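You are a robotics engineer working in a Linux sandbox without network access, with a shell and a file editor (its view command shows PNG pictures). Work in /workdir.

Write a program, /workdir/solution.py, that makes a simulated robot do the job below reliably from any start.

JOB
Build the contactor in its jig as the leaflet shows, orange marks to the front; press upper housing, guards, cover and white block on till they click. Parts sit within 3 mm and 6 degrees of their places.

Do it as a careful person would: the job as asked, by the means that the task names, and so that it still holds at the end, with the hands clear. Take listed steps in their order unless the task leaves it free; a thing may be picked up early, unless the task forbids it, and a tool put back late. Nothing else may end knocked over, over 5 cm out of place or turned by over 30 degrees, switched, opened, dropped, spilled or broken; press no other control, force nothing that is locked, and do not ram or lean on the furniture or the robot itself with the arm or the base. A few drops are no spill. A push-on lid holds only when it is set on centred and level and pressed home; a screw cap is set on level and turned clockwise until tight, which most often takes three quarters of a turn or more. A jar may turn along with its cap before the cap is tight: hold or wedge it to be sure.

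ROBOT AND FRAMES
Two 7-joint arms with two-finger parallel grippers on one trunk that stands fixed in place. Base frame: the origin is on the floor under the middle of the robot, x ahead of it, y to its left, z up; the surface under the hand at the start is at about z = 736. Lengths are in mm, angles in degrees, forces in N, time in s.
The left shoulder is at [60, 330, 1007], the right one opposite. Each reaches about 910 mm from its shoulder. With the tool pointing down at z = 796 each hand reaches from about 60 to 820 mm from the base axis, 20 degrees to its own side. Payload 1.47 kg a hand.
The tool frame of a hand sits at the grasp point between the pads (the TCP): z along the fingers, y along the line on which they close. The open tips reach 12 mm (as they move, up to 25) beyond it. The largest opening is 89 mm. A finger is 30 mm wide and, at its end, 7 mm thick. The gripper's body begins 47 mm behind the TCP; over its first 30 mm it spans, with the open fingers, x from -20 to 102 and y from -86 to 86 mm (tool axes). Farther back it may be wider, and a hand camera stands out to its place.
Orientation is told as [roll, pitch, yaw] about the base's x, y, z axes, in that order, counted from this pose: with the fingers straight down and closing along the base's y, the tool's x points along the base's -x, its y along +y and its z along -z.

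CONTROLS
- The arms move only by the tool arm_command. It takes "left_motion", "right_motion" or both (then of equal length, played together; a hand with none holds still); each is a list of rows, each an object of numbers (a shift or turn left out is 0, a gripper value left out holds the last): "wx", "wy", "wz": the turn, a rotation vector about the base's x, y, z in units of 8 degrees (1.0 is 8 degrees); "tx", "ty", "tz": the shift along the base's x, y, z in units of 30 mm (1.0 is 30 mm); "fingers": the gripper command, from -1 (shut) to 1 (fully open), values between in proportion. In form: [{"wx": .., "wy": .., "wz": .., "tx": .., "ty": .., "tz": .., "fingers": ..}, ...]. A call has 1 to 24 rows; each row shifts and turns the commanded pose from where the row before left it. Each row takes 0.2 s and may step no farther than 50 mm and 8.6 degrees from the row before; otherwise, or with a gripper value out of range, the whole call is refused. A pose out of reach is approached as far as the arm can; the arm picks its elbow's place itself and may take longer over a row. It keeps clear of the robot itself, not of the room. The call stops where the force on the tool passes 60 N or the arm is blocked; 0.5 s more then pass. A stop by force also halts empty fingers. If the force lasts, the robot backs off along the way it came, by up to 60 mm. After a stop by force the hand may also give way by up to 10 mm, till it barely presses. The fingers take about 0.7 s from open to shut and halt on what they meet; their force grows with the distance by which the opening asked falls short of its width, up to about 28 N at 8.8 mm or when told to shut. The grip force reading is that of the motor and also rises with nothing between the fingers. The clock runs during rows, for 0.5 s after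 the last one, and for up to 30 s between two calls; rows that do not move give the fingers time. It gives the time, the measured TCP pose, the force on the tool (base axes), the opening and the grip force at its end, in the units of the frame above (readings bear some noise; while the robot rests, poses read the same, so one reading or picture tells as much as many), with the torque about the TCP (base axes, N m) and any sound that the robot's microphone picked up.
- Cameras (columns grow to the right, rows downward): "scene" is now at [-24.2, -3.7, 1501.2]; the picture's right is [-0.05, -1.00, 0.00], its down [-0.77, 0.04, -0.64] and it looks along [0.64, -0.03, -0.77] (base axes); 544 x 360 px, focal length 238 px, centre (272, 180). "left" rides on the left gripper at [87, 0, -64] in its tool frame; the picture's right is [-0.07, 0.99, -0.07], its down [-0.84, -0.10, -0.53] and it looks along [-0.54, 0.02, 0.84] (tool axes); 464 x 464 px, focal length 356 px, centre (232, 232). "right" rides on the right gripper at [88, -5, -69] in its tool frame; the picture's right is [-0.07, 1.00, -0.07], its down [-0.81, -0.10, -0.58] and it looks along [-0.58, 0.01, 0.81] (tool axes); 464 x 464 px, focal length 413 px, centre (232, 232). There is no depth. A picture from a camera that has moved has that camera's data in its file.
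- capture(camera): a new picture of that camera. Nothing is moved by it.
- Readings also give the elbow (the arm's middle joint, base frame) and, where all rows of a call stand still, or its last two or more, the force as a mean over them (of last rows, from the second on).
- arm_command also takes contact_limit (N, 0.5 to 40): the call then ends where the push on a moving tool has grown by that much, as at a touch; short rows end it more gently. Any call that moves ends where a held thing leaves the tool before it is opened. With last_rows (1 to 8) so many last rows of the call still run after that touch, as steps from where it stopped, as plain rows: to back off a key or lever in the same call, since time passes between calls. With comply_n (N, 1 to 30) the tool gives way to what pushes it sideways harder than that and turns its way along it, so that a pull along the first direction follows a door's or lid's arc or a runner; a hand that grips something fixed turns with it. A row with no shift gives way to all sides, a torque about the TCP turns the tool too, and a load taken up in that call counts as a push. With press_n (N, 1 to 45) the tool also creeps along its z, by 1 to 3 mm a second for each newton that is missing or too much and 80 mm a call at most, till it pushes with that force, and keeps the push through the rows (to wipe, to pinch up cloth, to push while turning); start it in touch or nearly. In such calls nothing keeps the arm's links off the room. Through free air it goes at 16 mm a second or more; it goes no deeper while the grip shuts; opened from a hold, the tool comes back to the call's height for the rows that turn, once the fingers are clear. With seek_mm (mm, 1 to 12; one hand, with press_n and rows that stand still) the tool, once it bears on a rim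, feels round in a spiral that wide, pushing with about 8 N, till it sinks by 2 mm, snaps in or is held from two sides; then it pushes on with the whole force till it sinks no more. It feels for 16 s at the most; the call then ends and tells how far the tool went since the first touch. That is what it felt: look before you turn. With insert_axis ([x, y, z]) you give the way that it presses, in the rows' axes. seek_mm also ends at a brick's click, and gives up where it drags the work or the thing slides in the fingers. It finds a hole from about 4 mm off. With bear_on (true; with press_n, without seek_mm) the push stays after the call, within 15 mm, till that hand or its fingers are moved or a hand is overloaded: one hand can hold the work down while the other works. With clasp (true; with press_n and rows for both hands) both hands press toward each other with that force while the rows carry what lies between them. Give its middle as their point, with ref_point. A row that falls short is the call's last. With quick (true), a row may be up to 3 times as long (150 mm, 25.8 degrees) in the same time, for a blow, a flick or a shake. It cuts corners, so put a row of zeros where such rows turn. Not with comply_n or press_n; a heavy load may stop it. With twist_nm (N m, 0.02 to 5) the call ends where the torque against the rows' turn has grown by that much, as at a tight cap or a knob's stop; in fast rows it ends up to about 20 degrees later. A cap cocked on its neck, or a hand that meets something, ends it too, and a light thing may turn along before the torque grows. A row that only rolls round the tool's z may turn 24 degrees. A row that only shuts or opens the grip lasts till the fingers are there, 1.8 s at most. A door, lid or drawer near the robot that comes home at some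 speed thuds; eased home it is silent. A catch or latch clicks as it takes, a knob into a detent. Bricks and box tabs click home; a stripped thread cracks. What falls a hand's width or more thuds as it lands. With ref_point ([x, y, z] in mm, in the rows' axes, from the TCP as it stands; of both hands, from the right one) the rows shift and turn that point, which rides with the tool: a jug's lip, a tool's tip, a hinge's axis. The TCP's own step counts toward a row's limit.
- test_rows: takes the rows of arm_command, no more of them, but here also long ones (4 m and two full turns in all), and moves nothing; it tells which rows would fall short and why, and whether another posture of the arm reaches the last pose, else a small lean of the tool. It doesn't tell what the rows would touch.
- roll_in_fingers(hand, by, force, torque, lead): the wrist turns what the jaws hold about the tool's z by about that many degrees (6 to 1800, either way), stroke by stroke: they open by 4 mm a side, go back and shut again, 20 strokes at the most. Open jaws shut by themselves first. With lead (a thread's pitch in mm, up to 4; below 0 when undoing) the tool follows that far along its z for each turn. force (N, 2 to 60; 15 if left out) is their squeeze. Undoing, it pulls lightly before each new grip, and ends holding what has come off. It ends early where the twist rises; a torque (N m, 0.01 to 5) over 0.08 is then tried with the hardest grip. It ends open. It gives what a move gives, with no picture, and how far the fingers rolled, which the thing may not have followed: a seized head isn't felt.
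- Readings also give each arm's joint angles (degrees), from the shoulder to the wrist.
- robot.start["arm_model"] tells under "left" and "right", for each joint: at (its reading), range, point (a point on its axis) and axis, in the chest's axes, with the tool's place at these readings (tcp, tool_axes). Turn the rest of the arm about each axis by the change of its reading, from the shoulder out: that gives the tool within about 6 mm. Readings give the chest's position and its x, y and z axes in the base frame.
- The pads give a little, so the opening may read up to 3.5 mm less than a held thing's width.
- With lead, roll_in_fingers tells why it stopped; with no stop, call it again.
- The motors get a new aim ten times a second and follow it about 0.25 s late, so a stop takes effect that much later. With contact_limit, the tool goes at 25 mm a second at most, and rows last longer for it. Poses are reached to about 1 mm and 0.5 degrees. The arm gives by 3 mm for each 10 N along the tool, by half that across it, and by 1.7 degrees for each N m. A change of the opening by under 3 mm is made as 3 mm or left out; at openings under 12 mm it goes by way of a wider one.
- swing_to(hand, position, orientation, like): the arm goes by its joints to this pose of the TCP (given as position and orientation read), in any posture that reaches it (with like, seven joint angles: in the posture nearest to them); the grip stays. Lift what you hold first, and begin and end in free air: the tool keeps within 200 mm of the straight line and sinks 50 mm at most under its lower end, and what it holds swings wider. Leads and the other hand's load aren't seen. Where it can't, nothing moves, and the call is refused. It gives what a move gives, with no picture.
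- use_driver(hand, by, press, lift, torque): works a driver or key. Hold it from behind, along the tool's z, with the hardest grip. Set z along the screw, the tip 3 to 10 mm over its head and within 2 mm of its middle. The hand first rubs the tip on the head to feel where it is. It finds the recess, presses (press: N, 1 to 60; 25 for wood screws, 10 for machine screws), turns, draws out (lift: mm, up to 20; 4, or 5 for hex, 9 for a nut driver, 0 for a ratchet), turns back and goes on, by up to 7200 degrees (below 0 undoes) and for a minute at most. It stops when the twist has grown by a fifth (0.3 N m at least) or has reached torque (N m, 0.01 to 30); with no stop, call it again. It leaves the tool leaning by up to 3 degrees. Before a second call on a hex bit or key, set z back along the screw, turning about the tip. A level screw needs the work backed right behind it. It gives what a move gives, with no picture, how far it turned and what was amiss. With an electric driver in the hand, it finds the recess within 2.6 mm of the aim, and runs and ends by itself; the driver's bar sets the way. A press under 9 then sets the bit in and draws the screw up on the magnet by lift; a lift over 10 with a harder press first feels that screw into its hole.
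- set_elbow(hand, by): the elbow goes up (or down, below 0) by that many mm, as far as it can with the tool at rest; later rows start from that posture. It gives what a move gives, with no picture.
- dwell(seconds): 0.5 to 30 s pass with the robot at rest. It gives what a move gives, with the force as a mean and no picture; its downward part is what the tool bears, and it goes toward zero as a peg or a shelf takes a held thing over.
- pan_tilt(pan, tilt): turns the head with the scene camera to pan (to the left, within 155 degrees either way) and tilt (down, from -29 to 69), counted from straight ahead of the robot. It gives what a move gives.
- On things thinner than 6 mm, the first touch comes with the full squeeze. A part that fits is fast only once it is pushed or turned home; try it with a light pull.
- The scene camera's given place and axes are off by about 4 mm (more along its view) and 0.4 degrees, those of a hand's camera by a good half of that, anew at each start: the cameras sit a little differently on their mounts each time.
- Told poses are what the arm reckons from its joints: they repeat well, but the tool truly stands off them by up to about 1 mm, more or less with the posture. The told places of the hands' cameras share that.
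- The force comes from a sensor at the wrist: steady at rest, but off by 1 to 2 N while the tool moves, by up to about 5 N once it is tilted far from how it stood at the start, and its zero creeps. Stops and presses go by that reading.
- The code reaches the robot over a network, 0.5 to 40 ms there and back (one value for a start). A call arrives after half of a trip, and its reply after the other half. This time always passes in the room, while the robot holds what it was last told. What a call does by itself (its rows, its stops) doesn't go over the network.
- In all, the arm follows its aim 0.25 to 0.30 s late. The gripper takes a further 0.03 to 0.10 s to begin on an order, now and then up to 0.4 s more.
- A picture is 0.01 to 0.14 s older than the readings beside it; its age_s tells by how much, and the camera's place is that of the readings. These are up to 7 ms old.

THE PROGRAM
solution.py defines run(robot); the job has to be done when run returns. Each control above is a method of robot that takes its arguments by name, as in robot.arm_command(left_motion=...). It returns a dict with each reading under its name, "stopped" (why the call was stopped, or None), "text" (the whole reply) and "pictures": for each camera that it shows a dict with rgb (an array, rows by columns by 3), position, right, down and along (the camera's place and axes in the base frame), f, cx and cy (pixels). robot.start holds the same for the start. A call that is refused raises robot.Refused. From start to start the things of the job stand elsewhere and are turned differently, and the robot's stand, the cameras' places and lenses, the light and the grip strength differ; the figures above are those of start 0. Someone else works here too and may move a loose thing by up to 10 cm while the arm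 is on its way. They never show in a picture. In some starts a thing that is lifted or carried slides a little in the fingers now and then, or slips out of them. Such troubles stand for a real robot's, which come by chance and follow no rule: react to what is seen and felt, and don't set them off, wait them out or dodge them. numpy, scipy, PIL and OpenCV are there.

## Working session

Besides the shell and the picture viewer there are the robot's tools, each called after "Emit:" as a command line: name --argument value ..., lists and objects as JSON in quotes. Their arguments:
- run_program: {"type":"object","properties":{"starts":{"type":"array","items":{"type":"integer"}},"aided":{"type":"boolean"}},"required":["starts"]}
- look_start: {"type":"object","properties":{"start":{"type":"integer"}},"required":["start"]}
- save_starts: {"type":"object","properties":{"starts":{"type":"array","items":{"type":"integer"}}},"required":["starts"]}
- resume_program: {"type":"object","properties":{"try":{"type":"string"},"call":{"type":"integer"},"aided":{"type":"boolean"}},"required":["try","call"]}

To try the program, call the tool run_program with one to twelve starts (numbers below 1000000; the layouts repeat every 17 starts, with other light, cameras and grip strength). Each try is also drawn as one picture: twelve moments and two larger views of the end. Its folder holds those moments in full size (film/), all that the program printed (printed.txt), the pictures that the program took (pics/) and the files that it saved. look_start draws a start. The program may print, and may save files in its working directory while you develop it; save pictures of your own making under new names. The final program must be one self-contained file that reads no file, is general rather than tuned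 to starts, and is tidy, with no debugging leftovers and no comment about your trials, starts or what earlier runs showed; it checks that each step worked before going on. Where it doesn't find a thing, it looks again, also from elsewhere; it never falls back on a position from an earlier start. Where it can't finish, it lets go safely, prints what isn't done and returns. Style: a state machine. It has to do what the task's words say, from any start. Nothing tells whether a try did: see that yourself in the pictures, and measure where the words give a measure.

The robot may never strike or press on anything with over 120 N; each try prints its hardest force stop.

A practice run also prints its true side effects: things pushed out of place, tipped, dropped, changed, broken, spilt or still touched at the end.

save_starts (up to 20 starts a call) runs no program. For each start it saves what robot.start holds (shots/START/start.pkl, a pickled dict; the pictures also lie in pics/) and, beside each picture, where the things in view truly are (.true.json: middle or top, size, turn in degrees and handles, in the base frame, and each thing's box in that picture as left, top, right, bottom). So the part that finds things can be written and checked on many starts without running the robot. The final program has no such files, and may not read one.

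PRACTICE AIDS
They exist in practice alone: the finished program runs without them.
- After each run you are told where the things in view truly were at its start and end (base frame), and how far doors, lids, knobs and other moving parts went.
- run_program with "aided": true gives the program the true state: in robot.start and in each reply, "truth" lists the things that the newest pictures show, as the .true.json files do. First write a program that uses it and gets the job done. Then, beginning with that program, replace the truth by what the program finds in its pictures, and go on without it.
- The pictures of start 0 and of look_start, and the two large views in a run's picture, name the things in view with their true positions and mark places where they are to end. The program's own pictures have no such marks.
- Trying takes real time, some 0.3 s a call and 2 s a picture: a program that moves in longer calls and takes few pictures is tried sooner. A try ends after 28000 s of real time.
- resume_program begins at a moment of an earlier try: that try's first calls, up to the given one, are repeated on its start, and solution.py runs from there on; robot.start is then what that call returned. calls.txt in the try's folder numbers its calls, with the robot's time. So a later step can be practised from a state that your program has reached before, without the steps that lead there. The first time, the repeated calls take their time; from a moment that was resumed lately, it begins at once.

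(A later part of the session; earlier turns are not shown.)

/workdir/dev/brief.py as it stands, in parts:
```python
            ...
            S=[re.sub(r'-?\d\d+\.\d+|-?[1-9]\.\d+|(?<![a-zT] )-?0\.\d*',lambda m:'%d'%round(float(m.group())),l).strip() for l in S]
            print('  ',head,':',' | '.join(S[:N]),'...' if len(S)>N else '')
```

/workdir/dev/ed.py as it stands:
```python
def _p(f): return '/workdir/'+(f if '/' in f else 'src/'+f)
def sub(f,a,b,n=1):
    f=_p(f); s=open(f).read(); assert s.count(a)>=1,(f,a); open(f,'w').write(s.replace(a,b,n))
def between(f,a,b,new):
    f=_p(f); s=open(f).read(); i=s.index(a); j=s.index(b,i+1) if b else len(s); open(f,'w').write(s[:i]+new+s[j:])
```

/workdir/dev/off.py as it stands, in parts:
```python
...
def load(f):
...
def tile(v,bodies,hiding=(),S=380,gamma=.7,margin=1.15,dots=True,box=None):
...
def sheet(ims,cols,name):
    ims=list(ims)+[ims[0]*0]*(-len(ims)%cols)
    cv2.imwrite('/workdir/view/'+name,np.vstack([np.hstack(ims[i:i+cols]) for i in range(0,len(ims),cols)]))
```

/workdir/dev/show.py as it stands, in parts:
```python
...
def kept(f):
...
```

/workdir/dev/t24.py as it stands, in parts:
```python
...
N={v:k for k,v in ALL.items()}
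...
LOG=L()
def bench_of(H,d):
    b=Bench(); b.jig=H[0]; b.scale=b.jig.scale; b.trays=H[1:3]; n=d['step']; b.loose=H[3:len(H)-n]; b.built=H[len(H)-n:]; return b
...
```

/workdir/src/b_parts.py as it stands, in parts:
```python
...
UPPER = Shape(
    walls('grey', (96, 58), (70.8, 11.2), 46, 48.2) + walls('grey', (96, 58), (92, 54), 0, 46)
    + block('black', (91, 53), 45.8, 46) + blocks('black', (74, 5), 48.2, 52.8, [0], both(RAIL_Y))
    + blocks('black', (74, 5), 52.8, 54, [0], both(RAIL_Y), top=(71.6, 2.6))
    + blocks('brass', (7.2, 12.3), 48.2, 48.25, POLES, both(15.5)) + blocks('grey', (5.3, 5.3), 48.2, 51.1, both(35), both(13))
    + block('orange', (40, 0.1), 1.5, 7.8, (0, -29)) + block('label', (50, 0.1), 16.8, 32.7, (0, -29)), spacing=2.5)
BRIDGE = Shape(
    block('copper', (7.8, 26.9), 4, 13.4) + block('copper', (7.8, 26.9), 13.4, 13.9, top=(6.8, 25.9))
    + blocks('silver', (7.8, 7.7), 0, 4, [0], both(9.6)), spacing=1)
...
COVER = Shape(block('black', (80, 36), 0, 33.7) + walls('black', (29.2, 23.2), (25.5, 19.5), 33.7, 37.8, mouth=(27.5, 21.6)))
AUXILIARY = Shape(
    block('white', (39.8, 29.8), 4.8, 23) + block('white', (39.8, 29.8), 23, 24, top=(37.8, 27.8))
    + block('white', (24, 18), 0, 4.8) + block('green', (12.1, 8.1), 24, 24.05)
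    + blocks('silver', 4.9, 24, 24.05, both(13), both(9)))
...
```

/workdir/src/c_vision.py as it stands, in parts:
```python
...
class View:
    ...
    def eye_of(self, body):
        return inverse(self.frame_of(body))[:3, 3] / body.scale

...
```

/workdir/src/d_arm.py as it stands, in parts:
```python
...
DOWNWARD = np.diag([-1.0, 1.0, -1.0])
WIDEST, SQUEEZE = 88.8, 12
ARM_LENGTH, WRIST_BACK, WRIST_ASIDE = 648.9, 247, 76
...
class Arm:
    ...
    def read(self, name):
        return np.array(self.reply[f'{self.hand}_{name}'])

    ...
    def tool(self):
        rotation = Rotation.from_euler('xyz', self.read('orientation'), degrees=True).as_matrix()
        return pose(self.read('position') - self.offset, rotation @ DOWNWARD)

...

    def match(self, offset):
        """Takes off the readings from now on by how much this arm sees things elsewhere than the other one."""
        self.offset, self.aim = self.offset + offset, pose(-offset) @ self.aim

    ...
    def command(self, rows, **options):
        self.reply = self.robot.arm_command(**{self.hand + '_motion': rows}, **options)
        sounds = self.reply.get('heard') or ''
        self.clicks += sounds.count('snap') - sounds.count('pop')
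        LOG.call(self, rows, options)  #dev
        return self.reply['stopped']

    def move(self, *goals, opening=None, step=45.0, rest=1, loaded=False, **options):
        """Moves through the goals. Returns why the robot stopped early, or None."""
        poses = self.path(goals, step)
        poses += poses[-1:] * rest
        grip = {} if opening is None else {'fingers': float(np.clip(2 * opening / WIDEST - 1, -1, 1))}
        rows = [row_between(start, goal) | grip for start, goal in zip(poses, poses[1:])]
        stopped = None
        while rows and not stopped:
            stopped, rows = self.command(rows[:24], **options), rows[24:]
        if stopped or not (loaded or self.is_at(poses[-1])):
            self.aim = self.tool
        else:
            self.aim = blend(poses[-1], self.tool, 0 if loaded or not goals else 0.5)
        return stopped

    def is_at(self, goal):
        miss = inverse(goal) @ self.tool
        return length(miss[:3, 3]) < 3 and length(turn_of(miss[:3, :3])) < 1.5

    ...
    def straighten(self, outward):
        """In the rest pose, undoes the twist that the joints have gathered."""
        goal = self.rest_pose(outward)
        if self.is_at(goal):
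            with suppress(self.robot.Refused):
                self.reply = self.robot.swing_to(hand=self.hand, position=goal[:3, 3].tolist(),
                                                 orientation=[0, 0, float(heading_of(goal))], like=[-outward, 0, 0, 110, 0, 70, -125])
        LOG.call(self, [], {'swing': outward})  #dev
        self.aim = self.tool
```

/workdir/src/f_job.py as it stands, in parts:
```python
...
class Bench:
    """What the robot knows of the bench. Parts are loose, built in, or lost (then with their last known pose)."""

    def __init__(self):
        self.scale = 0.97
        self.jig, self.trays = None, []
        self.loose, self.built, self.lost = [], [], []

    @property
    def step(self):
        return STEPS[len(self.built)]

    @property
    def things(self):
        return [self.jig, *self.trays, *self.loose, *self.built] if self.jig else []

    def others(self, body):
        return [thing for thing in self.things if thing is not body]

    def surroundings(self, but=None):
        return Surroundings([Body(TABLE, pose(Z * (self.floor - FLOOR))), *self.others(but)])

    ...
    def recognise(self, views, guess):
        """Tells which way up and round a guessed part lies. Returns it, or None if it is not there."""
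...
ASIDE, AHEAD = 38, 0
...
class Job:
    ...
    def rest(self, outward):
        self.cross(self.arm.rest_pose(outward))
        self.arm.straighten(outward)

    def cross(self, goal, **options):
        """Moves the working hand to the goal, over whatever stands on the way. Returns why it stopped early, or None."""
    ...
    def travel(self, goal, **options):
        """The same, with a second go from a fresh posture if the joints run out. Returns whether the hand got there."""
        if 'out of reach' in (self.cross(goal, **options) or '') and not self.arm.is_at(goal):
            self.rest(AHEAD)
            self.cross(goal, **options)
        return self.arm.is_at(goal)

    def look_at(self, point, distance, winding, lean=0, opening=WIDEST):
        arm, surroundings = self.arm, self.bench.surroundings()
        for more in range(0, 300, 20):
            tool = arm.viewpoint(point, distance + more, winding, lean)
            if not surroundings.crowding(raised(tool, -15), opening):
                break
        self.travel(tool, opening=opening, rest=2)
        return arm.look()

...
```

```bash
cd /workdir; python - <<'E'
exec(open('/workdir/dev/ed.py').read())
sub('dev/brief.py',"            print('  ',head","""            def ident(l):
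                m=re.match(r'IDENT \\[.*?\\] err \\[(.*?)\\] (\\S+) tilt (\\S+) (\\S+)',l)
                if not m: return l
                e=max(abs(float(x)) for x in m[1].split()); a,b=float(m[3]),float(m[4])
                return 'ID%.0f'%b if e<=3 and (abs(a-b)<5 or 'spring' in head and abs(180-a-b)<5) else l
            S=[ident(l) if l.startswith('IDENT') else 'g'+l.split()[1] if l.startswith('guess') else 'down' if re.match(r'set down \\[(-?[012]\\.? ?)*\\]',l) else l.replace('plan ','').replace('STOPOVER','S') for l in S]
            print('  ',head""")
E
python dev/brief.py '015*' 22 | cut -c1-520 | sed 's/ | /|/g'
```

```text
## 015_start136 cpu 147.17 snaps 5
    1 core 0 : LAYING 55>35|LAYING 55>35|down|g0.72|ID90|5 l y35>55|built 0.68 
    6 upper housing 0 : LAYING 35>55|LAYING 35>55|down|g0.73|ID90|5 r y55>35|close 0.02|g0.07|g0.60|ID90|5 r y55>35|built 0.80|built 0.82 
    7 contact bridge 0 : LAYING 55>35|LAYING 55>35|down|g0.48|ID90|3 r y0>0|built 0.64 
    10 guard 0 : LAYING 25>65|LAYING 25>65|down|g0.68|ID90|0.0 r X0>0|built 0.82|built 0.81 
    12 cover 0 : 1 r y0>0|built 0.80|#508 t1017 left the tool|built 0.78 
    13 white block 0 : LAYING 35>55|LAYING 35>55|align 0.51|down|g0.66|ID90|4 r y55>35|built 0.83|built 0.80 
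## 015_start137 cpu 198.10 snaps 5
    2 coil 0 : LAYING 35>55|LAYING 35>55|down|g0.65|ID90|5 r y35>55|built 0.79 
    3 spring 0 : LAYING 30>60|LAYING 30>60|align 0.34|down|g0.56|ID90|0.0 l y0>0|align 0.38|built 0.69 
    6 upper housing 0 : LAYING 25>65|LAYING 25>65|down|g0.72|ID90|6 l y55>35|built 0.81|built 0.81 
    7 contact bridge 0 : LAYING 55>35|LAYING 30>60|align 0.58|down|g0.63|ID90|3 l y0>0|hover 0.00|3 l y0>0|close 0.00|g0.00|g0.61|ID0|6 l y0>0|built 0.71 
    9 contact bridge 0 : 15 l X30>60|align 0.50|SLID 1 [-4 0 4] [0 7 0]|built 0.66 
    10 guard 0 : LAYING 30>60|LAYING 30>60|align 0.40|down|g0.67|ID90|0.0 r X0>0|built 0.78 
## 015_start138 cpu 204.64 snaps 5
    0 lower housing 0 : LAYING 30>60|LAYING 30>60|down|g0.83|ID90|6 r y55>35|built 0.84 
    3 spring 0 : LAYING 30>60|LAYING 30>60|align 0.38|down|g0.67|ID90|0.0 r y0>0|align 0.55|built 0.85 
    5 armature 0 : LAYING 35>55|LAYING 35>55|down|g0.01|g0.63|ID180|42 r X55>35 S90|down|g0.70|ID100|14 r X64>35|align 0.56|built 0.72 
    6 upper housing 0 : LAYING 55>35|LAYING 55>35|down|g0.74|ID90|8 r y55>35|built 0.84|built 0.85 
    8 contact bridge 0 : 6 r y0>0|close 0.39|6 r y0>0|built 0.61 
    9 contact bridge 0 : 6 r y0>0|built 0.65 
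    10 guard 0 : LAYING 35>55|LAYING 35>55|align 0.52|down|g0.74|ID90|0.8 r X0>0|built 0.82|built 0.82 
## 015_start139 cpu 127.33 snaps 5
    0 lower housing 0 : LAYING 35>55|LAYING 35>55|down|g0.83|ID90|6 r y55>35|built 0.82 
    3 spring 0 : LAYING 30>60|LAYING 30>60|align 0.48|down|g0.88|ID90|0.1 r y0>0|align 0.56|built 0.62 
    5 armature 0 : LAYING 30>60|LAYING 30>60|down|g0.70|ID90|10 r X60>30|built 0.76 
    7 contact bridge 0 : LAYING 55>35|LAYING 55>35|hover 0.28|down|g0.44|ID90|2 l y0>0|built 0.67 
    12 cover 0 : LAYING 55>35|LAYING 55>35|align 0.48|down|g0.70|ID90|10 l X35>55|hover 0.00|10 l X35>55|close 0.00|g0.00|g0.73|ID90|10 l X35>55|align 0.58|SLID 1 [-1 0 2] [0 -1 0]|built 0.79|#524 t1039 left the tool|built 0.78 
## 015_start140 cpu 74.79 STUCK the spring does not go in snaps 0
    2 coil 0 : LAYING 55>35|LAYING 55>35|align 0.12|down|g0.61|ID90|6 l X35>55|hover 0.23|#131 t287 out of reach|#133 t288 out of reach|built 0.87 
    3 spring 0 : 0.0 l y0>0|#137 t293 out of reach|0.0 l y0>0|#139 t295 out of reach|0.0 l y0>0|#142 t301 out of reach|close 0.49|0.0 l y0>0|#144 t303 out of reach|0.0 l y0>0|#147 t309 out of reach|0.0 l y0>0|#149 t310 out of reach|0.0 l y0>0|#160 t327 out of reach|TAKE BACK True|align 0.36|down|#169 t343 out of reach|#171 t346 out of reach|g0.77|#174 t348 out of reach ...
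## 015_start141 cpu 164.54 snaps 5
    3 spring 0 : LAYING 30>60|LAYING 30>60|hover 0.36|align 0.34|down|g0.87|ID90|0.1 r y0>0|align 0.48|built 0.48 [0 0 2.] -13 tilt 0.66 0 
    6 upper housing 0 : LAYING 35>55|LAYING 35>55|down|g0.69|ID90|10 r y60>30|built 0.82|#259 t551 left the tool|built 0.81 
    7 contact bridge 0 : LAYING 55>35|LAYING 55>35|down|g0.44|ID90|3 l y0>0|built 0.62 
    10 guard 0 : LAYING 35>55|LAYING 55>35|GONE [648, 219, 765] err [23 -52 1] 1 tilt 0.00 0|g0.76|ID0|g0.02|g0.83|ID0|LAYING 35>55|LAYING 35>55|align 0.45|down|g0.70|ID90|3 l X5>5|built 0.82|built 0.81 
    12 cover 0 : LAYING 55>35|LAYING 55>35|align 0.54|down|g0.71|ID90|7 l y35>55|built 0.81|built 0.81 
## 015_start142 cpu 215.44 snaps 5
    0 lower housing 0 : 0.0 r y0>0|SLID 1 [-1 0 2] [0 0 0]|built 0.85 
    2 coil 0 : 0.0 r y0>0|#92 t208 left the tool|DROPPED [528 -281 781] 30|g0.67|ID0|0.0 r y0>0|align 0.50|SLID 1 [-1 0 3] [0 0 0]|built 0.82 
    3 spring 0 : LAYING 55>35|LAYING 55>35|hover 0.37|align 0.25|down|g0.82|ID90|0.0 r y0>0|align 0.47|built 0.84 
    4 spring 0 : 14 l y65>25|hover 0.39|align 0.41|align 0.39|align 0.34|built 0.76 
    5 armature 0 : LAYING 35>55|LAYING 35>55|down|g0.72|ID90|11 l y55>35|g0.01|g0.61|ID180|50 l X55>35 S90|down|g0.67|ID100|51 r X1>10 S90|down|g0.71|ID90|15 l X60>30 S0|down|g0.70|ID0|0.0 r y0>0 ...
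    6 upper housing 0 : LAYING 35>55|LAYING 35>55|down|g0.81|ID90|7 l y70>20|built 0.83|built 0.81 
    7 contact bridge 0 : LAYING 55>35|LAYING 30>60|hover 0.00|LAYING 30>60|close 0.00|g0.00|g0.63|ID0|LAYING 30>60|LAYING 30>60|align 0.51|down|g0.50|ID90|6 l y0>0|built 0.60 
    12 cover 0 : 1 l y0>0|align 0.42|SLID 1 [-1 0 4] [0 0 0]|built 0.76|built 0.81 
    13 white block 0 : LAYING 55>35|LAYING 55>35|align 0.33|down|g0.62|ID90|6 l X35>55|#729 t1472 left the tool|DROPPED [502 192 807] 28|g0.00|g0.64|ID180|36 l y55>35 S90|align 0.07|down|g0.61|ID90|8 l y30>60|built 0.81|built 0.81 
## 015_start143 cpu 147.31 STUCK the contact bridge does not go in snaps 1
    1 core 0 : LAYING 55>35|LAYING 55>35|down|g0.52|ID90|5 l y35>55|hover 0.39|built 0.68 
    6 upper housing 0 : LAYING 35>55|LAYING 35>55|down|g0.74|ID90|4 l y35>55|built 0.78|built 0.79 
    7 contact bridge 0 : LAYING 55>35|LAYING 55>35|down|g0.59|ID90|2 l y0>0|#325 t664 out of reach|built 0.67 
    8 contact bridge 0 : 3 l y0>0|#351 t707 out of reach|#353 t708 out of reach|built 0.59 [0 1 2] 0 tilt 0.70 0 
    9 contact bridge 0 : 8 l X35>55 S0|align 0.48|down|g0.65|ID0|4 l y0>0|#394 t800 out of reach|TAKE BACK True|down|g0.67|ID0|4 l y0>0|#423 t856 out of reach|TAKE BACK True|down|g0.67|ID0|7 l y0>0|#452 t920 out of reach|TAKE BACK True|down|g0.69 ...
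```

```bash
cd /workdir && F() { grep -E "^    #($2) " runs/015_start$1/log.txt | sed -E "s/F \[[^]]*\] w [0-9.]* //; s/ +/ /g; s/\('contact_limit', ([0-9])\)/c\1/" | cut -c1-175; }; F 140 '12[4-9]|13[0-9]|14[0-3]|15[89]|16[0-3]'; echo; F 143 '39[0-9]|42[2-6]'
```

```text
 #124 t274 l 24 [612.1 6.3 828.5] j [ 54 51 -3 91 94 -44 -49] 
 #125 t275 l 2 [612. 6.4 827.7] j [ 54 51 -3 91 94 -44 -49] 
 #127 t277 l 5 c5 [611.8 6.3 816.6] j [ 54 52 -4 92 92 -43 -46] 
 #128 t282 l 22 c4 [612.4 6.5 792.6] j [ 55 56 -4 91 90 -43 -42] TOUCH
 #129 t283 l 2 [612.4 6.6 792.6] j [ 55 56 -4 91 90 -43 -42] 
 #130 t285 l 5 [612.1 6.3 822.5] j [ 54 52 -3 92 93 -44 -47] 
 #131 t287 l 10 [628.5 16.7 862.9] j [ 30 71 32 27 129 -71 -122] left hand out of reach, approached as far as the arm can: row 6 (row 6: the arm is stretched; short by 10.0 mm
 #133 t288 l 16 [628.6 17.6 863. ] j [ 30 71 33 26 128 -72 -123] left hand out of reach, approached as far as the arm can: row 1 (row 1: the arm is stretched; short by 2.0 mm 
 #135 t291 l 8 [569.6 216.3 878.8] j [ -6 52 41 65 148 -74 -119] 
 #137 t293 l 13 [582.4 212. 878.6] j [ -16 76 88 63 103 -95 -175] left hand out of reach, approached as far as the arm can: row 10 (row 10: joint 6, 7 at its end (1 is at the 
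 #139 t295 l 4 [581.3 211.6 877.1] j [ -16 76 88 64 103 -94 -176] left hand out of reach, approached as far as the arm can: row 1 (row 1: joint 6, 7 at its end (1 is at the sh
 #140 t298 l 12 [580.4 193.3 878.9] j [ -10 66 69 58 121 -86 -104] 
 #142 t301 l 13 [592.3 188.7 878.7] j [ -8 75 85 52 104 -95 -175] left hand out of reach, approached as far as the arm can: row 10 (row 10: joint 6, 7 at its end (1 is at the 
 #158 t324 l 2 [586. 181.4 795.4] j [ -6 68 55 59 128 -74 -46] 
 #159 t325 l 4 [585.9 181.6 828.7] j [ -5 66 57 58 129 -78 -47] 
 #160 t327 l 8 [599.5 145.9 856.9] j [ 7 78 78 30 106 -94 -50] left hand out of reach, approached as far as the arm can: row 3 (row 3: joint 6 at its end (1 is at the shoulder
 #161 t330 l 12 [594.6 307.9 821.3] j [ -26 72 72 66 114 -82 -114] 
 #163 t331 l 2 c5 [594.8 308.8 816.3] j [ -26 72 72 67 114 -82 -114] 

 #391 t793 l 5 c4 [572.5 325.1 776.9] j [ 128 -42 -123 116 -48 50 93] 
 #392 t795 l 2 [572.1 324.9 777.1] j [ 128 -42 -122 116 -48 50 93] 
 #393 t796 l 3 [571.5 326.1 803.7] j [ 125 -40 -119 116 -45 52 91] 
 #394 t800 l 22 [682. 40.1 873.4] j [175 -79 -89 53 -82 98 -20] left hand out of reach, approached as far as the arm can: row 20 (row 20: joint 1 at its end (1 is at the shoul
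 #395 t804 l 16 [570. 325.1 801.4] j [113 -83 -88 113 -83 89 46] 
 #397 t806 l 2 c5 [571.8 325.1 796.2] j [114 -83 -89 112 -83 89 46] 
 #398 t810 l 18 c3 [572.3 325.6 777.2] j [114 -84 -91 112 -85 87 46] TOUCH
 #399 t811 l 2 [572.3 325.6 777.2] j [114 -84 -91 112 -85 87 46] 
 #422 t852 l 3 [570.6 326. 803.6] j [114 -89 -84 112 -87 95 47] 
 #423 t856 l 18 [681.8 40.1 875.3] j [175 -77 -92 53 -79 96 148] left hand out of reach, approached as far as the arm can: row 16 (row 16: joint 1 at its end (1 is at the shou
 #424 t860 l 16 [569.9 325.7 800.2] j [114 -88 -85 112 -86 94 76] 
 #426 t861 l 2 c5 [571.5 325.7 796. ] j [114 -89 -86 112 -87 94 76] 
```

```bash
cd /workdir && python - <<'E'
import glob,re,numpy as np
for f in sorted(glob.glob('runs/013*/log.txt')):
    J=np.array([list(map(int,m.split())) for m in re.findall(r' j \[([^]]*)\]',open(f).read())][6:])
    print(f[14:17],J.min(0)[:6],J.max(0)[:6],open(f).read().count('out of reach'))
E
grep -h -o 'short by[^;]*' runs/013*/log.txt runs/014*/log.txt | cut -c1-50 | head -20
```

```text
103 [-64  -6 -36  45 -33  30] [ 53  61  50 135  23  92] 0
105 [-25   1 -50  48 -60  36] [ 56  65  24 120  24  85] 0
106 [-26   2 -57  48 -17  35] [ 63  59  27 123  80  86] 0
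108 [-40 -17 -31  51 -25  27] [ 46  52  35 154  10  89] 0
110 [-49  -6 -66  44 -37  31] [ 54  61  58 143  32  90] 0
111 [-27 -14 -66  49 -17  24] [ 68  56  23 155  37  87] 0
112 [-26   1 -44  48 -17  36] [ 54  57  25 124  26  88] 0
113 [-34  -3 -52  23 -18  43] [ 45  75  30 135  21  86] 3
114 [-26   1 -53  50 -16  36] [ 58  56  28 131  22  89] 0
116 [-28  -3 -84  49 -16  29] [ 78  60  21 134  43  84] 0
117 [-50  -2 -81  39 -20  25] [ 70  63  36 137  49  93] 0
118 [ -14  -21 -176   64  -24   31] [157  48  11 151  57  86] 0
short by 31.0 mm and 4.0 degrees)
short by 10.0 mm and 6.0 degrees)
short by 4.0 mm and 8.0 degrees)
short by 6.0 mm and 8.0 degrees)
```

```bash
cd /workdir && python - <<'E'
exec(open('/workdir/dev/ed.py').read())
sub('f_job.py',"if 'out of reach' in (self.cross(goal, **options) or '') and not self.arm.is_at(goal):","if self.cross(goal, **options) == OUT_OF_REACH:")
sub('f_job.py',"""        arm, surroundings = self.arm, self.bench.surroundings()
""","""        arm, surroundings = self.arm, self.bench.surroundings()
        if arm.is_twisted:
            self.rest(AHEAD)
""")
sub('d_arm.py',"""        stopped = None
        while rows and not stopped:
            stopped, rows = self.command(rows[:24], **options), rows[24:]
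""","""        stopped, done = None, 0
        while done < len(rows) and not stopped:
            stopped, done = self.command(rows[done:done + 24], **options), min(done + 24, len(rows))
            if OUT_OF_REACH in self.reply['text'] and not self.is_at(poses[done]):
                stopped = stopped or OUT_OF_REACH
""")
sub('d_arm.py',"WIDEST, SQUEEZE =","OUT_OF_REACH = 'out of reach'\nWIDEST, SQUEEZE =")
sub('d_arm.py',"    def match(","""    @property
    def is_twisted(self):
        _, _, upper_arm, _, forearm, wrist, _ = self.read('joint angles')
        return max(abs(upper_arm), abs(forearm)) > 70 or wrist < 10

    def match(""")
sub('d_arm.py','''"""In the rest pose, undoes the twist that the joints have gathered."""''','''"""Once high over the bench, goes to the rest pose by the joints, undoing the twist that they have gathered."""''')
sub('d_arm.py',"        if self.is_at(goal):\n            with","        if self.tool[2, 3] > goal[2, 3] - 40:\n            with")
E
python - <<'E'
exec(open('/workdir/dev/t24.py').read())
ims=[]
for run,shape,k in ((142,AUXILIARY,1),(136,AUXILIARY,0),(141,COVER,0),(139,COVER,1),(136,UPPER,0),(141,BRIDGE,0)):
    F=[f for f in sorted(glob.glob('runs/015_start%d/k*ident.pkl'%run)) if pickle.load(open(f,'rb'))['bodies'][0][0]==N[shape]]
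    vs,(g,),H,d=kept(F[k]); r=bench_of(H,d).recognise(vs,g); print(F[k],LOG.o[-1])
    vs.sort(key=lambda v:v.eye_of(r)[2]); ims+=[tile(v,[r],H,S=300,margin=1.2,dots=i) for i,v in enumerate(vs[:2])]
sheet(ims,4,'a.png')
E
python dev/t24.py '015*' | awk '{print $2,$3,$4,$5,$6}' | sed 's/\[.*//; s#/-*[0-9]\( \|$\)# #g' | sort | tr '\n' '|'
```

```text
runs/015_start142/k118_ident.pkl flips 0.53/152/-0 0.19/-57/-5
runs/015_start136/k088_ident.pkl flips 0.68/213/-1 0.37/39/-1
runs/015_start141/k066_ident.pkl flips 0.74/289/-4 0.72/376/-0
runs/015_start139/k085_ident.pkl flips 0.77/350/0 0.66/277/-0
runs/015_start136/k038_ident.pkl flips 0.71/465/-1 0.35/30/-1 0.35/26/-1 0.59/329/-1
runs/015_start141/k048_ident.pkl flips 0.55/134/0 0.27/9/0
armatu 0.67/337 0.14/0 |armatu 0.69/390 0.18/8 |armatu 0.71/389 0.08/-28 |armatu 0.74/414 0.08/-88 |armatu 0.75/425 0.09/-14 |armatu 0.77/399 0.10/-35 |armatu 0.77/420 0.16/28 |armatu 0.78/463 0.08/-39 |coil 0.60/221 0.54/192 |coil 0.67/266 0.60/231 |coil 0.67/316 0.63/236 |contac 0.53/129 0.24/9 |contac 0.55/134 0.27/9 |contac 0.60/158 0.31/30 |contac 0.64/165 0.26/31 |contac 0.65/162 0.30/30 |contac 0.65/172 0.25/26 |contac 0.68/157 0.29/21 |contac 0.68/160 0.32/31 |contac 0.71/147 0.28/21 |contac 0.71/149 0.28/28 |contac 0.71/172 0.28/18 |contac 0.74/196 0.40/49 |core 0.51/170 0.31/40 |core 0.80/286 0.66/203 |cover 0.71/339 0.65/262 |cover 0.74/289 0.72/376 |cover 0.77/350 0.66/277 |cover 0.78/355 0.68/293 |guard 0.70/343 0.52/163 |guard 0.74/382 0.56/207 |guard 0.78/445 0.59/226 |guard 0.78/477 0.65/351 |guard 0.81/490 0.67/333 |lower 0.83/351 0.39/16 0.46/78 0.75/292 |lower 0.85/425 0.49/96 0.53/121 0.78/365 |spring 0.58/78 0.58/78 |spring 0.66/99 0.66/101 |spring 0.69/73 0.69/73 |spring 0.71/55 0.63/67 |spring 0.79/131 0.77/120 |spring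 0.80/123 0.80/124 |spring 0.80/126 0.80/122 |upper 0.59/330 0.35/39 0.34/25 0.70/452 |upper 0.69/429 0.32/11 0.38/83 0.58/295 |upper 0.71/465 0.35/30 0.35/26 0.59/329 |upper 0.73/520 0.34/61 0.37/90 0.63/416 |upper 0.75/485 0.33/-4 0.39/68 0.65/351 |upper 0.77/559 0.30/-37 0.33/8 0.66/431 |upper 0.83/602 0.33/-6 0.37/50 0.72/461 |white 0.53/152 0.19/-57 |white 0.61/208 0.33/35 |white 0.65/224 0.36/39 |white 0.68/213 0.37/39 |
```

View /workdir/view/a.png

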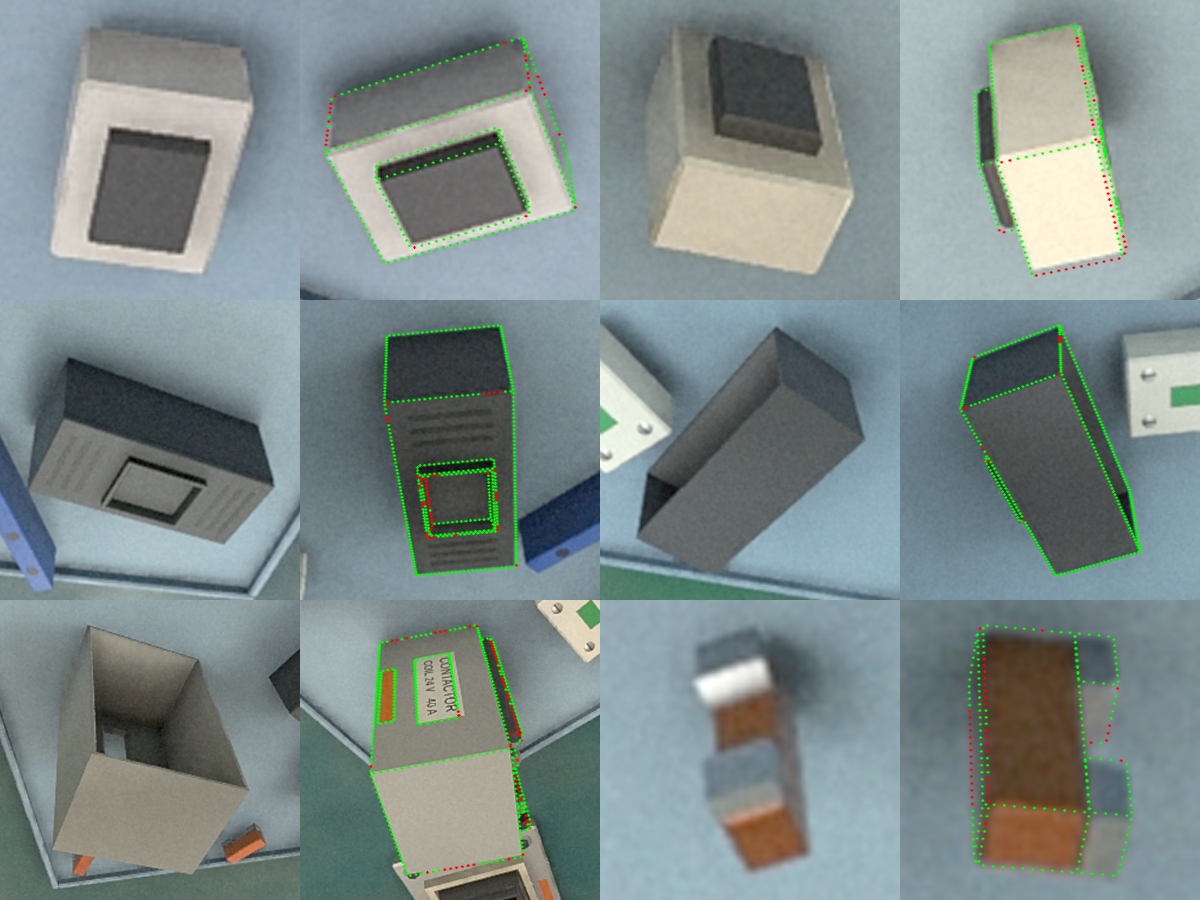

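```bash
cd /workdir && wc -l src/* && cat src/a_geometry.py src/b_parts.py
```

```text
  192 src/a_geometry.py
  143 src/b_parts.py
  424 src/c_vision.py
  207 src/d_arm.py
  177 src/e_plan.py
  613 src/f_job.py
 1756 total
from contextlib import suppress
from functools import cache, cached_property
from itertools import product
from typing import NamedTuple

import cv2
import numpy as np
from scipy.spatial.transform import Rotation

X, Y, Z = np.eye(3)
HALF_TURN = np.diag([-1.0, -1, 1, 1])


# ---------------------------------------------------------------- poses

def turn(vector):
    """Rotation matrix of a rotation vector in degrees."""
    return Rotation.from_rotvec(vector, degrees=True).as_matrix()


def turn_of(matrix):
    """Rotation vector, in degrees, of a rotation matrix."""
    return Rotation.from_matrix(matrix).as_rotvec(degrees=True)


def pose(position=(0, 0, 0), rotation=None):
    result = np.eye(4)
    result[:3, 3] = position
    if rotation is not None:
        result[:3, :3] = rotation
    return result


def upright(x, y, z, yaw):
    return pose((x, y, z), turn(Z * yaw))


def inverse(p):
    return pose(-p[:3, :3].T @ p[:3, 3], p[:3, :3].T)


def apply(p, points):
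    return np.asarray(points) @ p[:3, :3].T + p[:3, 3]


def raised(p, height):
    return pose(Z * height) @ p


def swing(pivot, vector):
    """The motion that turns things about a point."""
    return pose(pivot, turn(vector)) @ pose(-pivot)


def blend(p, other, share):
    return pose(p[:3, 3] + share * (other - p)[:3, 3], turn(share * turn_of(other[:3, :3] @ p[:3, :3].T)) @ p[:3, :3])


def first(pair):
    return pair[0]


def yaw_of(p):
    return np.degrees(np.arctan2(p[1, 0], p[0, 0]))


def tilt_of(p):
    return np.degrees(np.arccos(np.clip(p[2, 2], -1, 1)))


def wrap(angle, period=360):
    return (angle + period / 2) % period - period / 2


def length(vector):
    return np.linalg.norm(vector, axis=-1)


def unit(vector):
    return vector / np.maximum(length(vector), 1e-9)[..., None]


# ---------------------------------------------------------------- solid models

def outline(size, z, at=(0, 0)):
    """A level rectangle (size is a pair) or circle (size is a diameter), anticlockwise."""
    if np.ndim(size):
        points = np.array([(-1, -1), (1, -1), (1, 1), (-1, 1)]) * size / 2
    else:
        angles = np.arange(16) * np.pi / 8
        points = np.column_stack([np.cos(angles), np.sin(angles)]) * size / 2
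    return np.column_stack([points + at, np.full(len(points), z)])


def block(colour, size, low, high, at=(0, 0), top=None):
    """A box or cylinder, tapered if its top has another size."""
    return [(colour, outline(size, low, at), outline(top or size, high, at))]


def walls(colour, outer, inner, low, high, top=None, mouth=None):
    """A hollow box or tube as mitred walls; top and mouth are its outer and inner size above."""
    rims = [(outline(outer, low), outline(inner, low)), (outline(top or outer, high), outline(mouth or inner, high))]
    return [(colour, *(np.array([out[i - 1], out[i], ins[i], ins[i - 1]]) for out, ins in rims))
            for i in range(len(rims[0][0]))]


def blocks(colour, size, low, high, xs, ys=(0,), top=None):
    return [piece for x in xs for y in ys for piece in block(colour, size, low, high, (x, y), top)]


class Shape:
    """Convex pieces that rays can be cast at, with sample points along their edges.

    The first piece has the main colour. Pieces of a colour listed as rounded have no edges to look for.
    """

    def __init__(self, pieces, spacing=1.5, rounded=()):
        self.pieces, self.spacing = pieces, spacing
        normals, anchors, colours, first, ends = [], [], [], [], []
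        for colour, low, high in pieces:
            low_next, high_next = np.roll(low, -1, 0), np.roll(high, -1, 0)
            first.append(len(normals))
            normals += [-Z, Z, *unit(np.cross(low_next - low, high - low))]
            anchors += [low[0], high[0], *low]
            colours += [colour] * (len(low) + 2)
            if colour not in rounded:
                ends += [*zip(low, low_next), *zip(high, high_next), *zip(low, high)]
        self.normals, self.colours, self.first = np.array(normals), np.array(colours), np.array(first)
        self.offsets = (self.normals * anchors).sum(1)
        self.piece = np.searchsorted(self.first, np.arange(len(normals)), 'right') - 1
        self.ends = np.array(ends)
        spans = self.ends[:, 1] - self.ends[:, 0]
        counts = (length(spans) / spacing + 0.6).astype(int)
        edge = np.repeat(np.arange(len(spans)), counts)
        share = np.concatenate([(np.arange(n) + 0.5) / max(n, 1) for n in counts])
        points = self.ends[edge, 0] + spans[edge] * share[:, None]
        keep = np.unique(points.round(2), axis=0, return_index=True)[1]
        self.edge, self.share = edge[keep], share[keep]
        self.points, self.tangents = points[keep], unit(spans[edge[keep]])
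        self.low, self.high = self.ends.min((0, 1)), self.ends.max((0, 1))
        self.middle = (self.low + self.high) / 2
        self.radius = length(self.high - self.low) / 2
        self.grain = 0.06 * self.radius + 0.6
        self.colour = pieces[0][0]

    def stretched(self, factors):
        return Shape([(colour, low * factors, high * factors) for colour, low, high in self.pieces], self.spacing)

    def cast(self, eye, targets, faces=True):
        """Distance from the eye to the first hit toward each target, and the face that is hit."""
        slope = unit(targets - eye).astype(np.float32) @ self.normals.T.astype(np.float32)
        slope[slope == 0] = 1e-9
        reach = (self.offsets - self.normals @ eye).astype(np.float32) / slope
        entering = np.where(slope < 0, reach, np.float32(-np.inf))
        enter = np.maximum.reduceat(entering, self.first, 1)
        leave = np.minimum.reduceat(np.where(slope > 0, reach, np.float32(np.inf)), self.first, 1)
        enter[(enter > leave) | (enter < 0)] = 1e6
        if not faces:
            return enter.min(1)
        entering[self.piece != enter.argmin(1)[:, None]] = -np.inf
        return enter.min(1), entering.argmax(1)

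    def distance(self, points):
        """About how far each point is outside the shape; below zero inside it."""
        return np.maximum.reduceat(points @ self.normals.T - self.offsets, self.first, 1).min(1)

    def visible_edges(self, eye, among=None):
        """Indices of the edge samples that show from the eye, and how plainly each does."""
        among = np.arange(len(self.points)) if among is None else among
        points = self.points[among]
        side = unit(np.cross(self.tangents[among], points - eye)) * 0.06
        depth_a, face_a = self.cast(eye, points + side)
        depth_b, face_b = self.cast(eye, points - side)
        in_front = abs(np.minimum(depth_a, depth_b) - length(points - eye)) < 0.7
        bend = 1 - (self.normals[face_a] * self.normals[face_b]).sum(1)
        weight = np.where(bend > 0.2, 0.5 * np.minimum(bend, 1), 0.3 * (abs(depth_a - depth_b) > 3))
        weight[(self.colours[face_a] != self.colours[face_b]) | (np.maximum(depth_a, depth_b) > 1e5)] = 1
        shown = in_front & (weight > 0)
        return among[shown], weight[shown]

    def visible_faces(self, eye, count):
        """A grid of sight lines over the shape: where they land, and the colour there."""
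        along = unit(self.middle - eye)
        across = unit(np.cross(along, (1, 0.01, 0.02)))
        axes = np.array([across, np.cross(along, across)])
        rays = self.ends.reshape(-1, 3) - eye
        spread = rays @ axes.T / (rays @ along)[:, None]
        grid = np.linspace(spread.min(0), spread.max(0), 2 * count + 1)[1::2]
        rays = unit(along + np.stack(np.meshgrid(*grid.T), -1).reshape(-1, 2) @ axes)
        depth, face = self.cast(eye, eye + rays)
        hit = depth < 1e5
        return eye + rays[hit] * depth[hit, None], self.colours[face[hit]]


# ---------------------------------------------------------------- the things of the job

# Range of each colour in logarithms of red over green, blue over green, and brightness over the picture's.
COLOURS = {
    'black': ((-0.13, -0.04, -9), (0.07, 0.13, 0)), 'steel': ((-0.11, -0.05, -9), (0.08, 0.1, 0.3)),
    'grey': ((-0.06, -0.05, -0.5), (0.05, 0.05, 0.8)), 'label': ((-0.06, -0.08, -0.3), (0.05, 0.05, 9)),
    'white': ((-0.05, -0.12, 0), (0.07, 0.04, 9)), 'silver': ((-0.15, -0.06, -0.4), (0.05, 0.15, 9)),
    'wire': ((-0.2, -0.07, -0.5), (0.05, 0.1, 0.6)), 'sky': ((-0.35, 0.11, -0.4), (-0.08, 0.3, 9)),
    'red': ((0.5, -0.85, -9), (9, 0.35, 9)), 'orange': ((0.12, -9, -9), (9, 0.1, 9)),
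    'copper': ((0.12, -9, -9), (1.25, -0.15, 9)), 'yellow': ((0.05, -9, -9), (0.9, -0.25, 9)),
    'brass': ((-0.03, -9, -9), (0.3, -0.2, 9)), 'green': ((-9, -9, -9), (-0.2, -0.15, 9)),
    'blue': ((-9, 0.33, -9), (-0.15, 9, 9)), 'navy': ((-9, 0.3, -9), (-0.1, 9, 9))}


def both(value):
    return -value, value


# Nominal sizes in mm. Origin under the middle, x along the contactor, its front toward -y.
POLES = (-24, 0, 24)
POST_X = 37
RAIL_Y = 24
PLATE = 10
FLOOR, RIM = 4, 6

JIG = Shape(
    block('white', (157.8, 102.4), -PLATE, -1) + block('white', (157.8, 102.4), -1, 0, top=(155.8, 100.4))
    + walls('white', (110.1, 72.3), (97.6, 59.6), 0, 7, mouth=(99.9, 61.9))
    + block('orange', (40, 7.1), 0, 0.05, (0, -43.6)) + blocks('steel', 8, 0, 4, both(68), both(41.5)),
    spacing=3, rounded=['steel'])
MAGNET_TRAY = Shape(
    block('white', (259.6, 219.6), -FLOOR, 0) + walls('white', (259.6, 219.6), (253.6, 213.6), 0, RIM)
    + blocks('steel', 6, 0, 9, (38, 82), [-61.5]) + blocks('steel', 6, 9, 12, (38, 82), [-61.5], top=3), spacing=5)
TOP_TRAY = Shape(block('sky', (265, 228), -FLOOR, 0) + walls('sky', (265, 228), (259, 222), 0, RIM), spacing=5)
LOWER = Shape(
    block('black', (96, 58), 0, 4) + walls('black', (96, 58), (87.2, 49.3), 4, 17)
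    + walls('black', (91.1, 53.1), (87.2, 49.3), 17, 21)
    + walls('black', (91.1, 53.1), (87.2, 49.3), 21, 23, top=(87.21, 49.31))
    + walls('black', (61.8, 19.9), (57.5, 15.5), 4, 14, mouth=(59.9, 17.8))
    + blocks('black', 6.2, 4, 22, both(POST_X)) + blocks('black', 6.2, 22, 25, both(POST_X), top=3)
    + block('orange', (40, 0.1), 8, 14.7, (0, -29)), spacing=2.5)
CORE = Shape(
    block('steel', (56, 14), 0, 10) + block('steel', (14, 14), 10, 29) + block('steel', (14, 14), 29, 30, top=(12, 12))
    + blocks('steel', (9, 14), 10, 29, both(23.5)) + blocks('steel', (9, 14), 29, 30, both(23.5), top=(7, 12))
    + blocks('copper', (2.2, 12), 30, 30.05, both(23.5)))
COIL = Shape(
    walls('white', (35.8, 41.8), (17.1, 17.1), 26.2, 28) + walls('white', (35.8, 41.8), (17.1, 17.1), 0, 1.8)
    + walls('white', (19, 19), (17.1, 17.1), 1.8, 26.2) + walls('yellow', (31, 36), (19, 19), 1.8, 26.2)
    + block('brass', (6, 5), 28, 28.05, (11, 17)) + block('brass', (6, 5), 28, 28.05, (-11, -17)), rounded=['yellow'])
SPRING = Shape(block('wire', 10.8, 0, 47.6), spacing=1)
ARMATURE = Shape(
    block('red', (85.6, 15.6), 14.5, 19) + block('red', (69.6, 9.7), 19, 31.5)
    + blocks('red', (6.3, 9.7), 31.5, 35.6, both(31.65)) + blocks('red', (6.3, 9.7), 35.6, 38.3, both(31.65), top=(3.5, 6.9))
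    + blocks('red', (14.9, 9.7), 31.5, 35.6, both(12)) + blocks('red', (14.9, 9.7), 35.6, 38.3, both(12), top=(12.1, 6.9))
    + block('steel', (55.6, 13.6), 7.8, 14.5) + blocks('steel', (9, 13.6), 0, 7.8, both(23.3))
    + block('steel', (13.6, 13.6), 0, 7.8))
UPPER = Shape(
    walls('grey', (96, 58), (70.8, 11.2), 46, 48.2) + walls('grey', (96, 58), (92, 54), 0, 46)
    + block('black', (91, 53), 45.8, 46) + blocks('black', (74, 5), 48.2, 52.8, [0], both(RAIL_Y))
    + blocks('black', (74, 5), 52.8, 54, [0], both(RAIL_Y), top=(71.6, 2.6))
    + blocks('brass', (7.2, 12.3), 48.2, 48.25, POLES, both(15.5)) + blocks('grey', (5.3, 5.3), 48.2, 51.1, both(35), both(13))
    + block('orange', (40, 0.1), 1.5, 7.8, (0, -29)) + block('label', (50, 0.1), 16.8, 32.7, (0, -29)), spacing=2.5)
BRIDGE = Shape(
    block('copper', (7.8, 26.9), 4, 13.4) + block('copper', (7.8, 26.9), 13.4, 13.9, top=(6.8, 25.9))
    + blocks('silver', (7.8, 7.7), 0, 4, [0], both(9.6)), spacing=1)
GUARD = Shape(
    block('blue', (77.7, 8.7), 7.3, 23) + walls('navy', (77.7, 8.7), (75, 6), 0, 7.3)
    + blocks('black', 5.5, 23, 23.05, POLES), spacing=1.2)
COVER = Shape(block('black', (80, 36), 0, 33.7) + walls('black', (29.2, 23.2), (25.5, 19.5), 33.7, 37.8, mouth=(27.5, 21.6)))
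AUXILIARY = Shape(
    block('white', (39.8, 29.8), 4.8, 23) + block('white', (39.8, 29.8), 23, 24, top=(37.8, 27.8))
    + block('white', (24, 18), 0, 4.8) + block('green', (12.1, 8.1), 24, 24.05)
    + blocks('silver', 4.9, 24, 24.05, both(13), both(9)))


class Hold(NamedTuple):
    """A box of the part that the pads can take along an axis: how deep they best reach, and the least bite that will do."""
    axis: np.ndarray
    size: tuple
    top: float
    depth: float = 15
    bite: float = 1.5


class Press(NamedTuple):
    """Where the fingertips press a part home: their closing axis, their opening, and the height of the face."""
    axis: np.ndarray
    opening: float
    height: float


class Part(NamedTuple):
    """period is the turn after which it looks the same; lead how far above its seat it first engages."""
    name: str
    shape: Shape
    period: float
    lead: float
    holds: list
    press: Press = None


class Step(NamedTuple):
    """A part, its place in the jig, and the shape that guides it there."""
    part: Part
    place: tuple
    guide: Shape


PARTS = {part.shape: part for part in [
    Part('lower housing', LOWER, 360, 7, [Hold(Y, (96, 58, 17), 17, 8), Hold(Z, (91, 53, 23), 23)]),
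    Part('core', CORE, 180, 11, [Hold(Y, (56, 14, 30), 30), Hold(X, (56, 14, 30), 30, 12), Hold(Z, (56, 14, 30), 30)]),
    Part('coil', COIL, 180, 20, [Hold(axis, (35.8, 41.8, 28), 28, 10) for axis in (Y, X, Z)]),
    Part('spring', SPRING, 30, 22, [Hold(Y, (10.8, 10.8, 32), 47.6, 14, 3), Hold(Z, (10.8, 10.8, 47.6), 47.6, 9, 3)]),
    Part('armature', ARMATURE, 180, 7, [Hold(Y, (69.6, 9.7, 16.6), 35.6, 13), Hold(X, (69.6, 9.7, 16.6), 35.6, 12),
                                        Hold(X, (55.6, 13.6, 14.5), 14.5, 12), Hold(Z, (55.6, 9.7, 38.3), 38.3)]),
    Part('upper housing', UPPER, 360, 11, [Hold(Y, (96, 58, 48.2), 48.2, 22), Hold(Z, (74, 53, 54), 54)], Press(Y, 21, 48.2)),
    Part('contact bridge', BRIDGE, 180, 7,
         [Hold(axis, (7.8, 26.9, 13.9), 13.9, depth) for axis, depth in ((Y, 8), (X, 10), (Z, 10))]),
    Part('guard', GUARD, 180, 6,
         [Hold(axis, (77.7, 8.7, 23), 23, depth) for axis, depth in ((X, 14), (Y, 9), (Z, 9))], Press(X, 0, 23)),
    Part('cover', COVER, 180, 16, [Hold(Y, (80, 36, 33.7), 33.7, 9), Hold(X, (80, 36, 33.7), 33.7, 18),
                                   Hold(Z, (29.2, 23.2, 37.8), 37.8)], Press(X, 38, 33.7)),
    Part('white block', AUXILIARY, 180, 5,
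         [Hold(Y, (39.8, 29.8, 19), 24, 14), Hold(X, (39.8, 29.8, 19), 24, 14), Hold(Z, (24, 18, 24), 24)], Press(X, 0, 24))]}

STEPS = [Step(PARTS[shape], place, guide) for shape, place, guide in [
    (LOWER, (0, 0, 0), JIG), (CORE, (0, 0, 4), LOWER), (COIL, (0, 0, 14), CORE),
    *((SPRING, (x, 0, 4), LOWER) for x in both(POST_X)), (ARMATURE, (0, 0, 37.6), LOWER), (UPPER, (0, 0, 17), LOWER),
    *((BRIDGE, (x, 0, 65.6), UPPER) for x in POLES), *((GUARD, (0, y, 65), UPPER) for y in both(RAIL_Y)),
    (COVER, (0, 0, 65), UPPER), (AUXILIARY, (0, 0, 99), COVER)]]
TRAY_PARTS = {MAGNET_TRAY.colour: [step.part for step in STEPS[:6]], TOP_TRAY.colour: [step.part for step in STEPS[6:]]}

FINGER = Shape(
    block('black', (30.3, 1.5), 6, 38, (0, 0.75)) + block('black', (22.5, 1.5), 2, 6, (0, 0.75), top=(30.3, 1.5))
    + block('black', (30.3, 5.5), 4, 38, (0, 4.25)) + block('black', (25.4, 5.5), 0.5, 4, (0, 4.25), top=(30.3, 5.5))
    + block('black', (17, 5.5), 7.5, 38, (0, 9.75)) + block('black', (24, 20), 36, 75, (0, 11), top=(24, 22)), spacing=2)
PALM = Shape(
    block('black', (44, 172), -77, -47) + block('black', (40, 40), -85, -47, (84, 0)) + block('black', (76, 110), -150, -77)
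    + block('black', (100, 100), -195, -150) + block('black', 250, -235, -195, top=160) + block('black', 250, -300, -235),
    spacing=100)
TABLE = Shape(block('green', (4000, 4000), -300, 0), spacing=4000)
```

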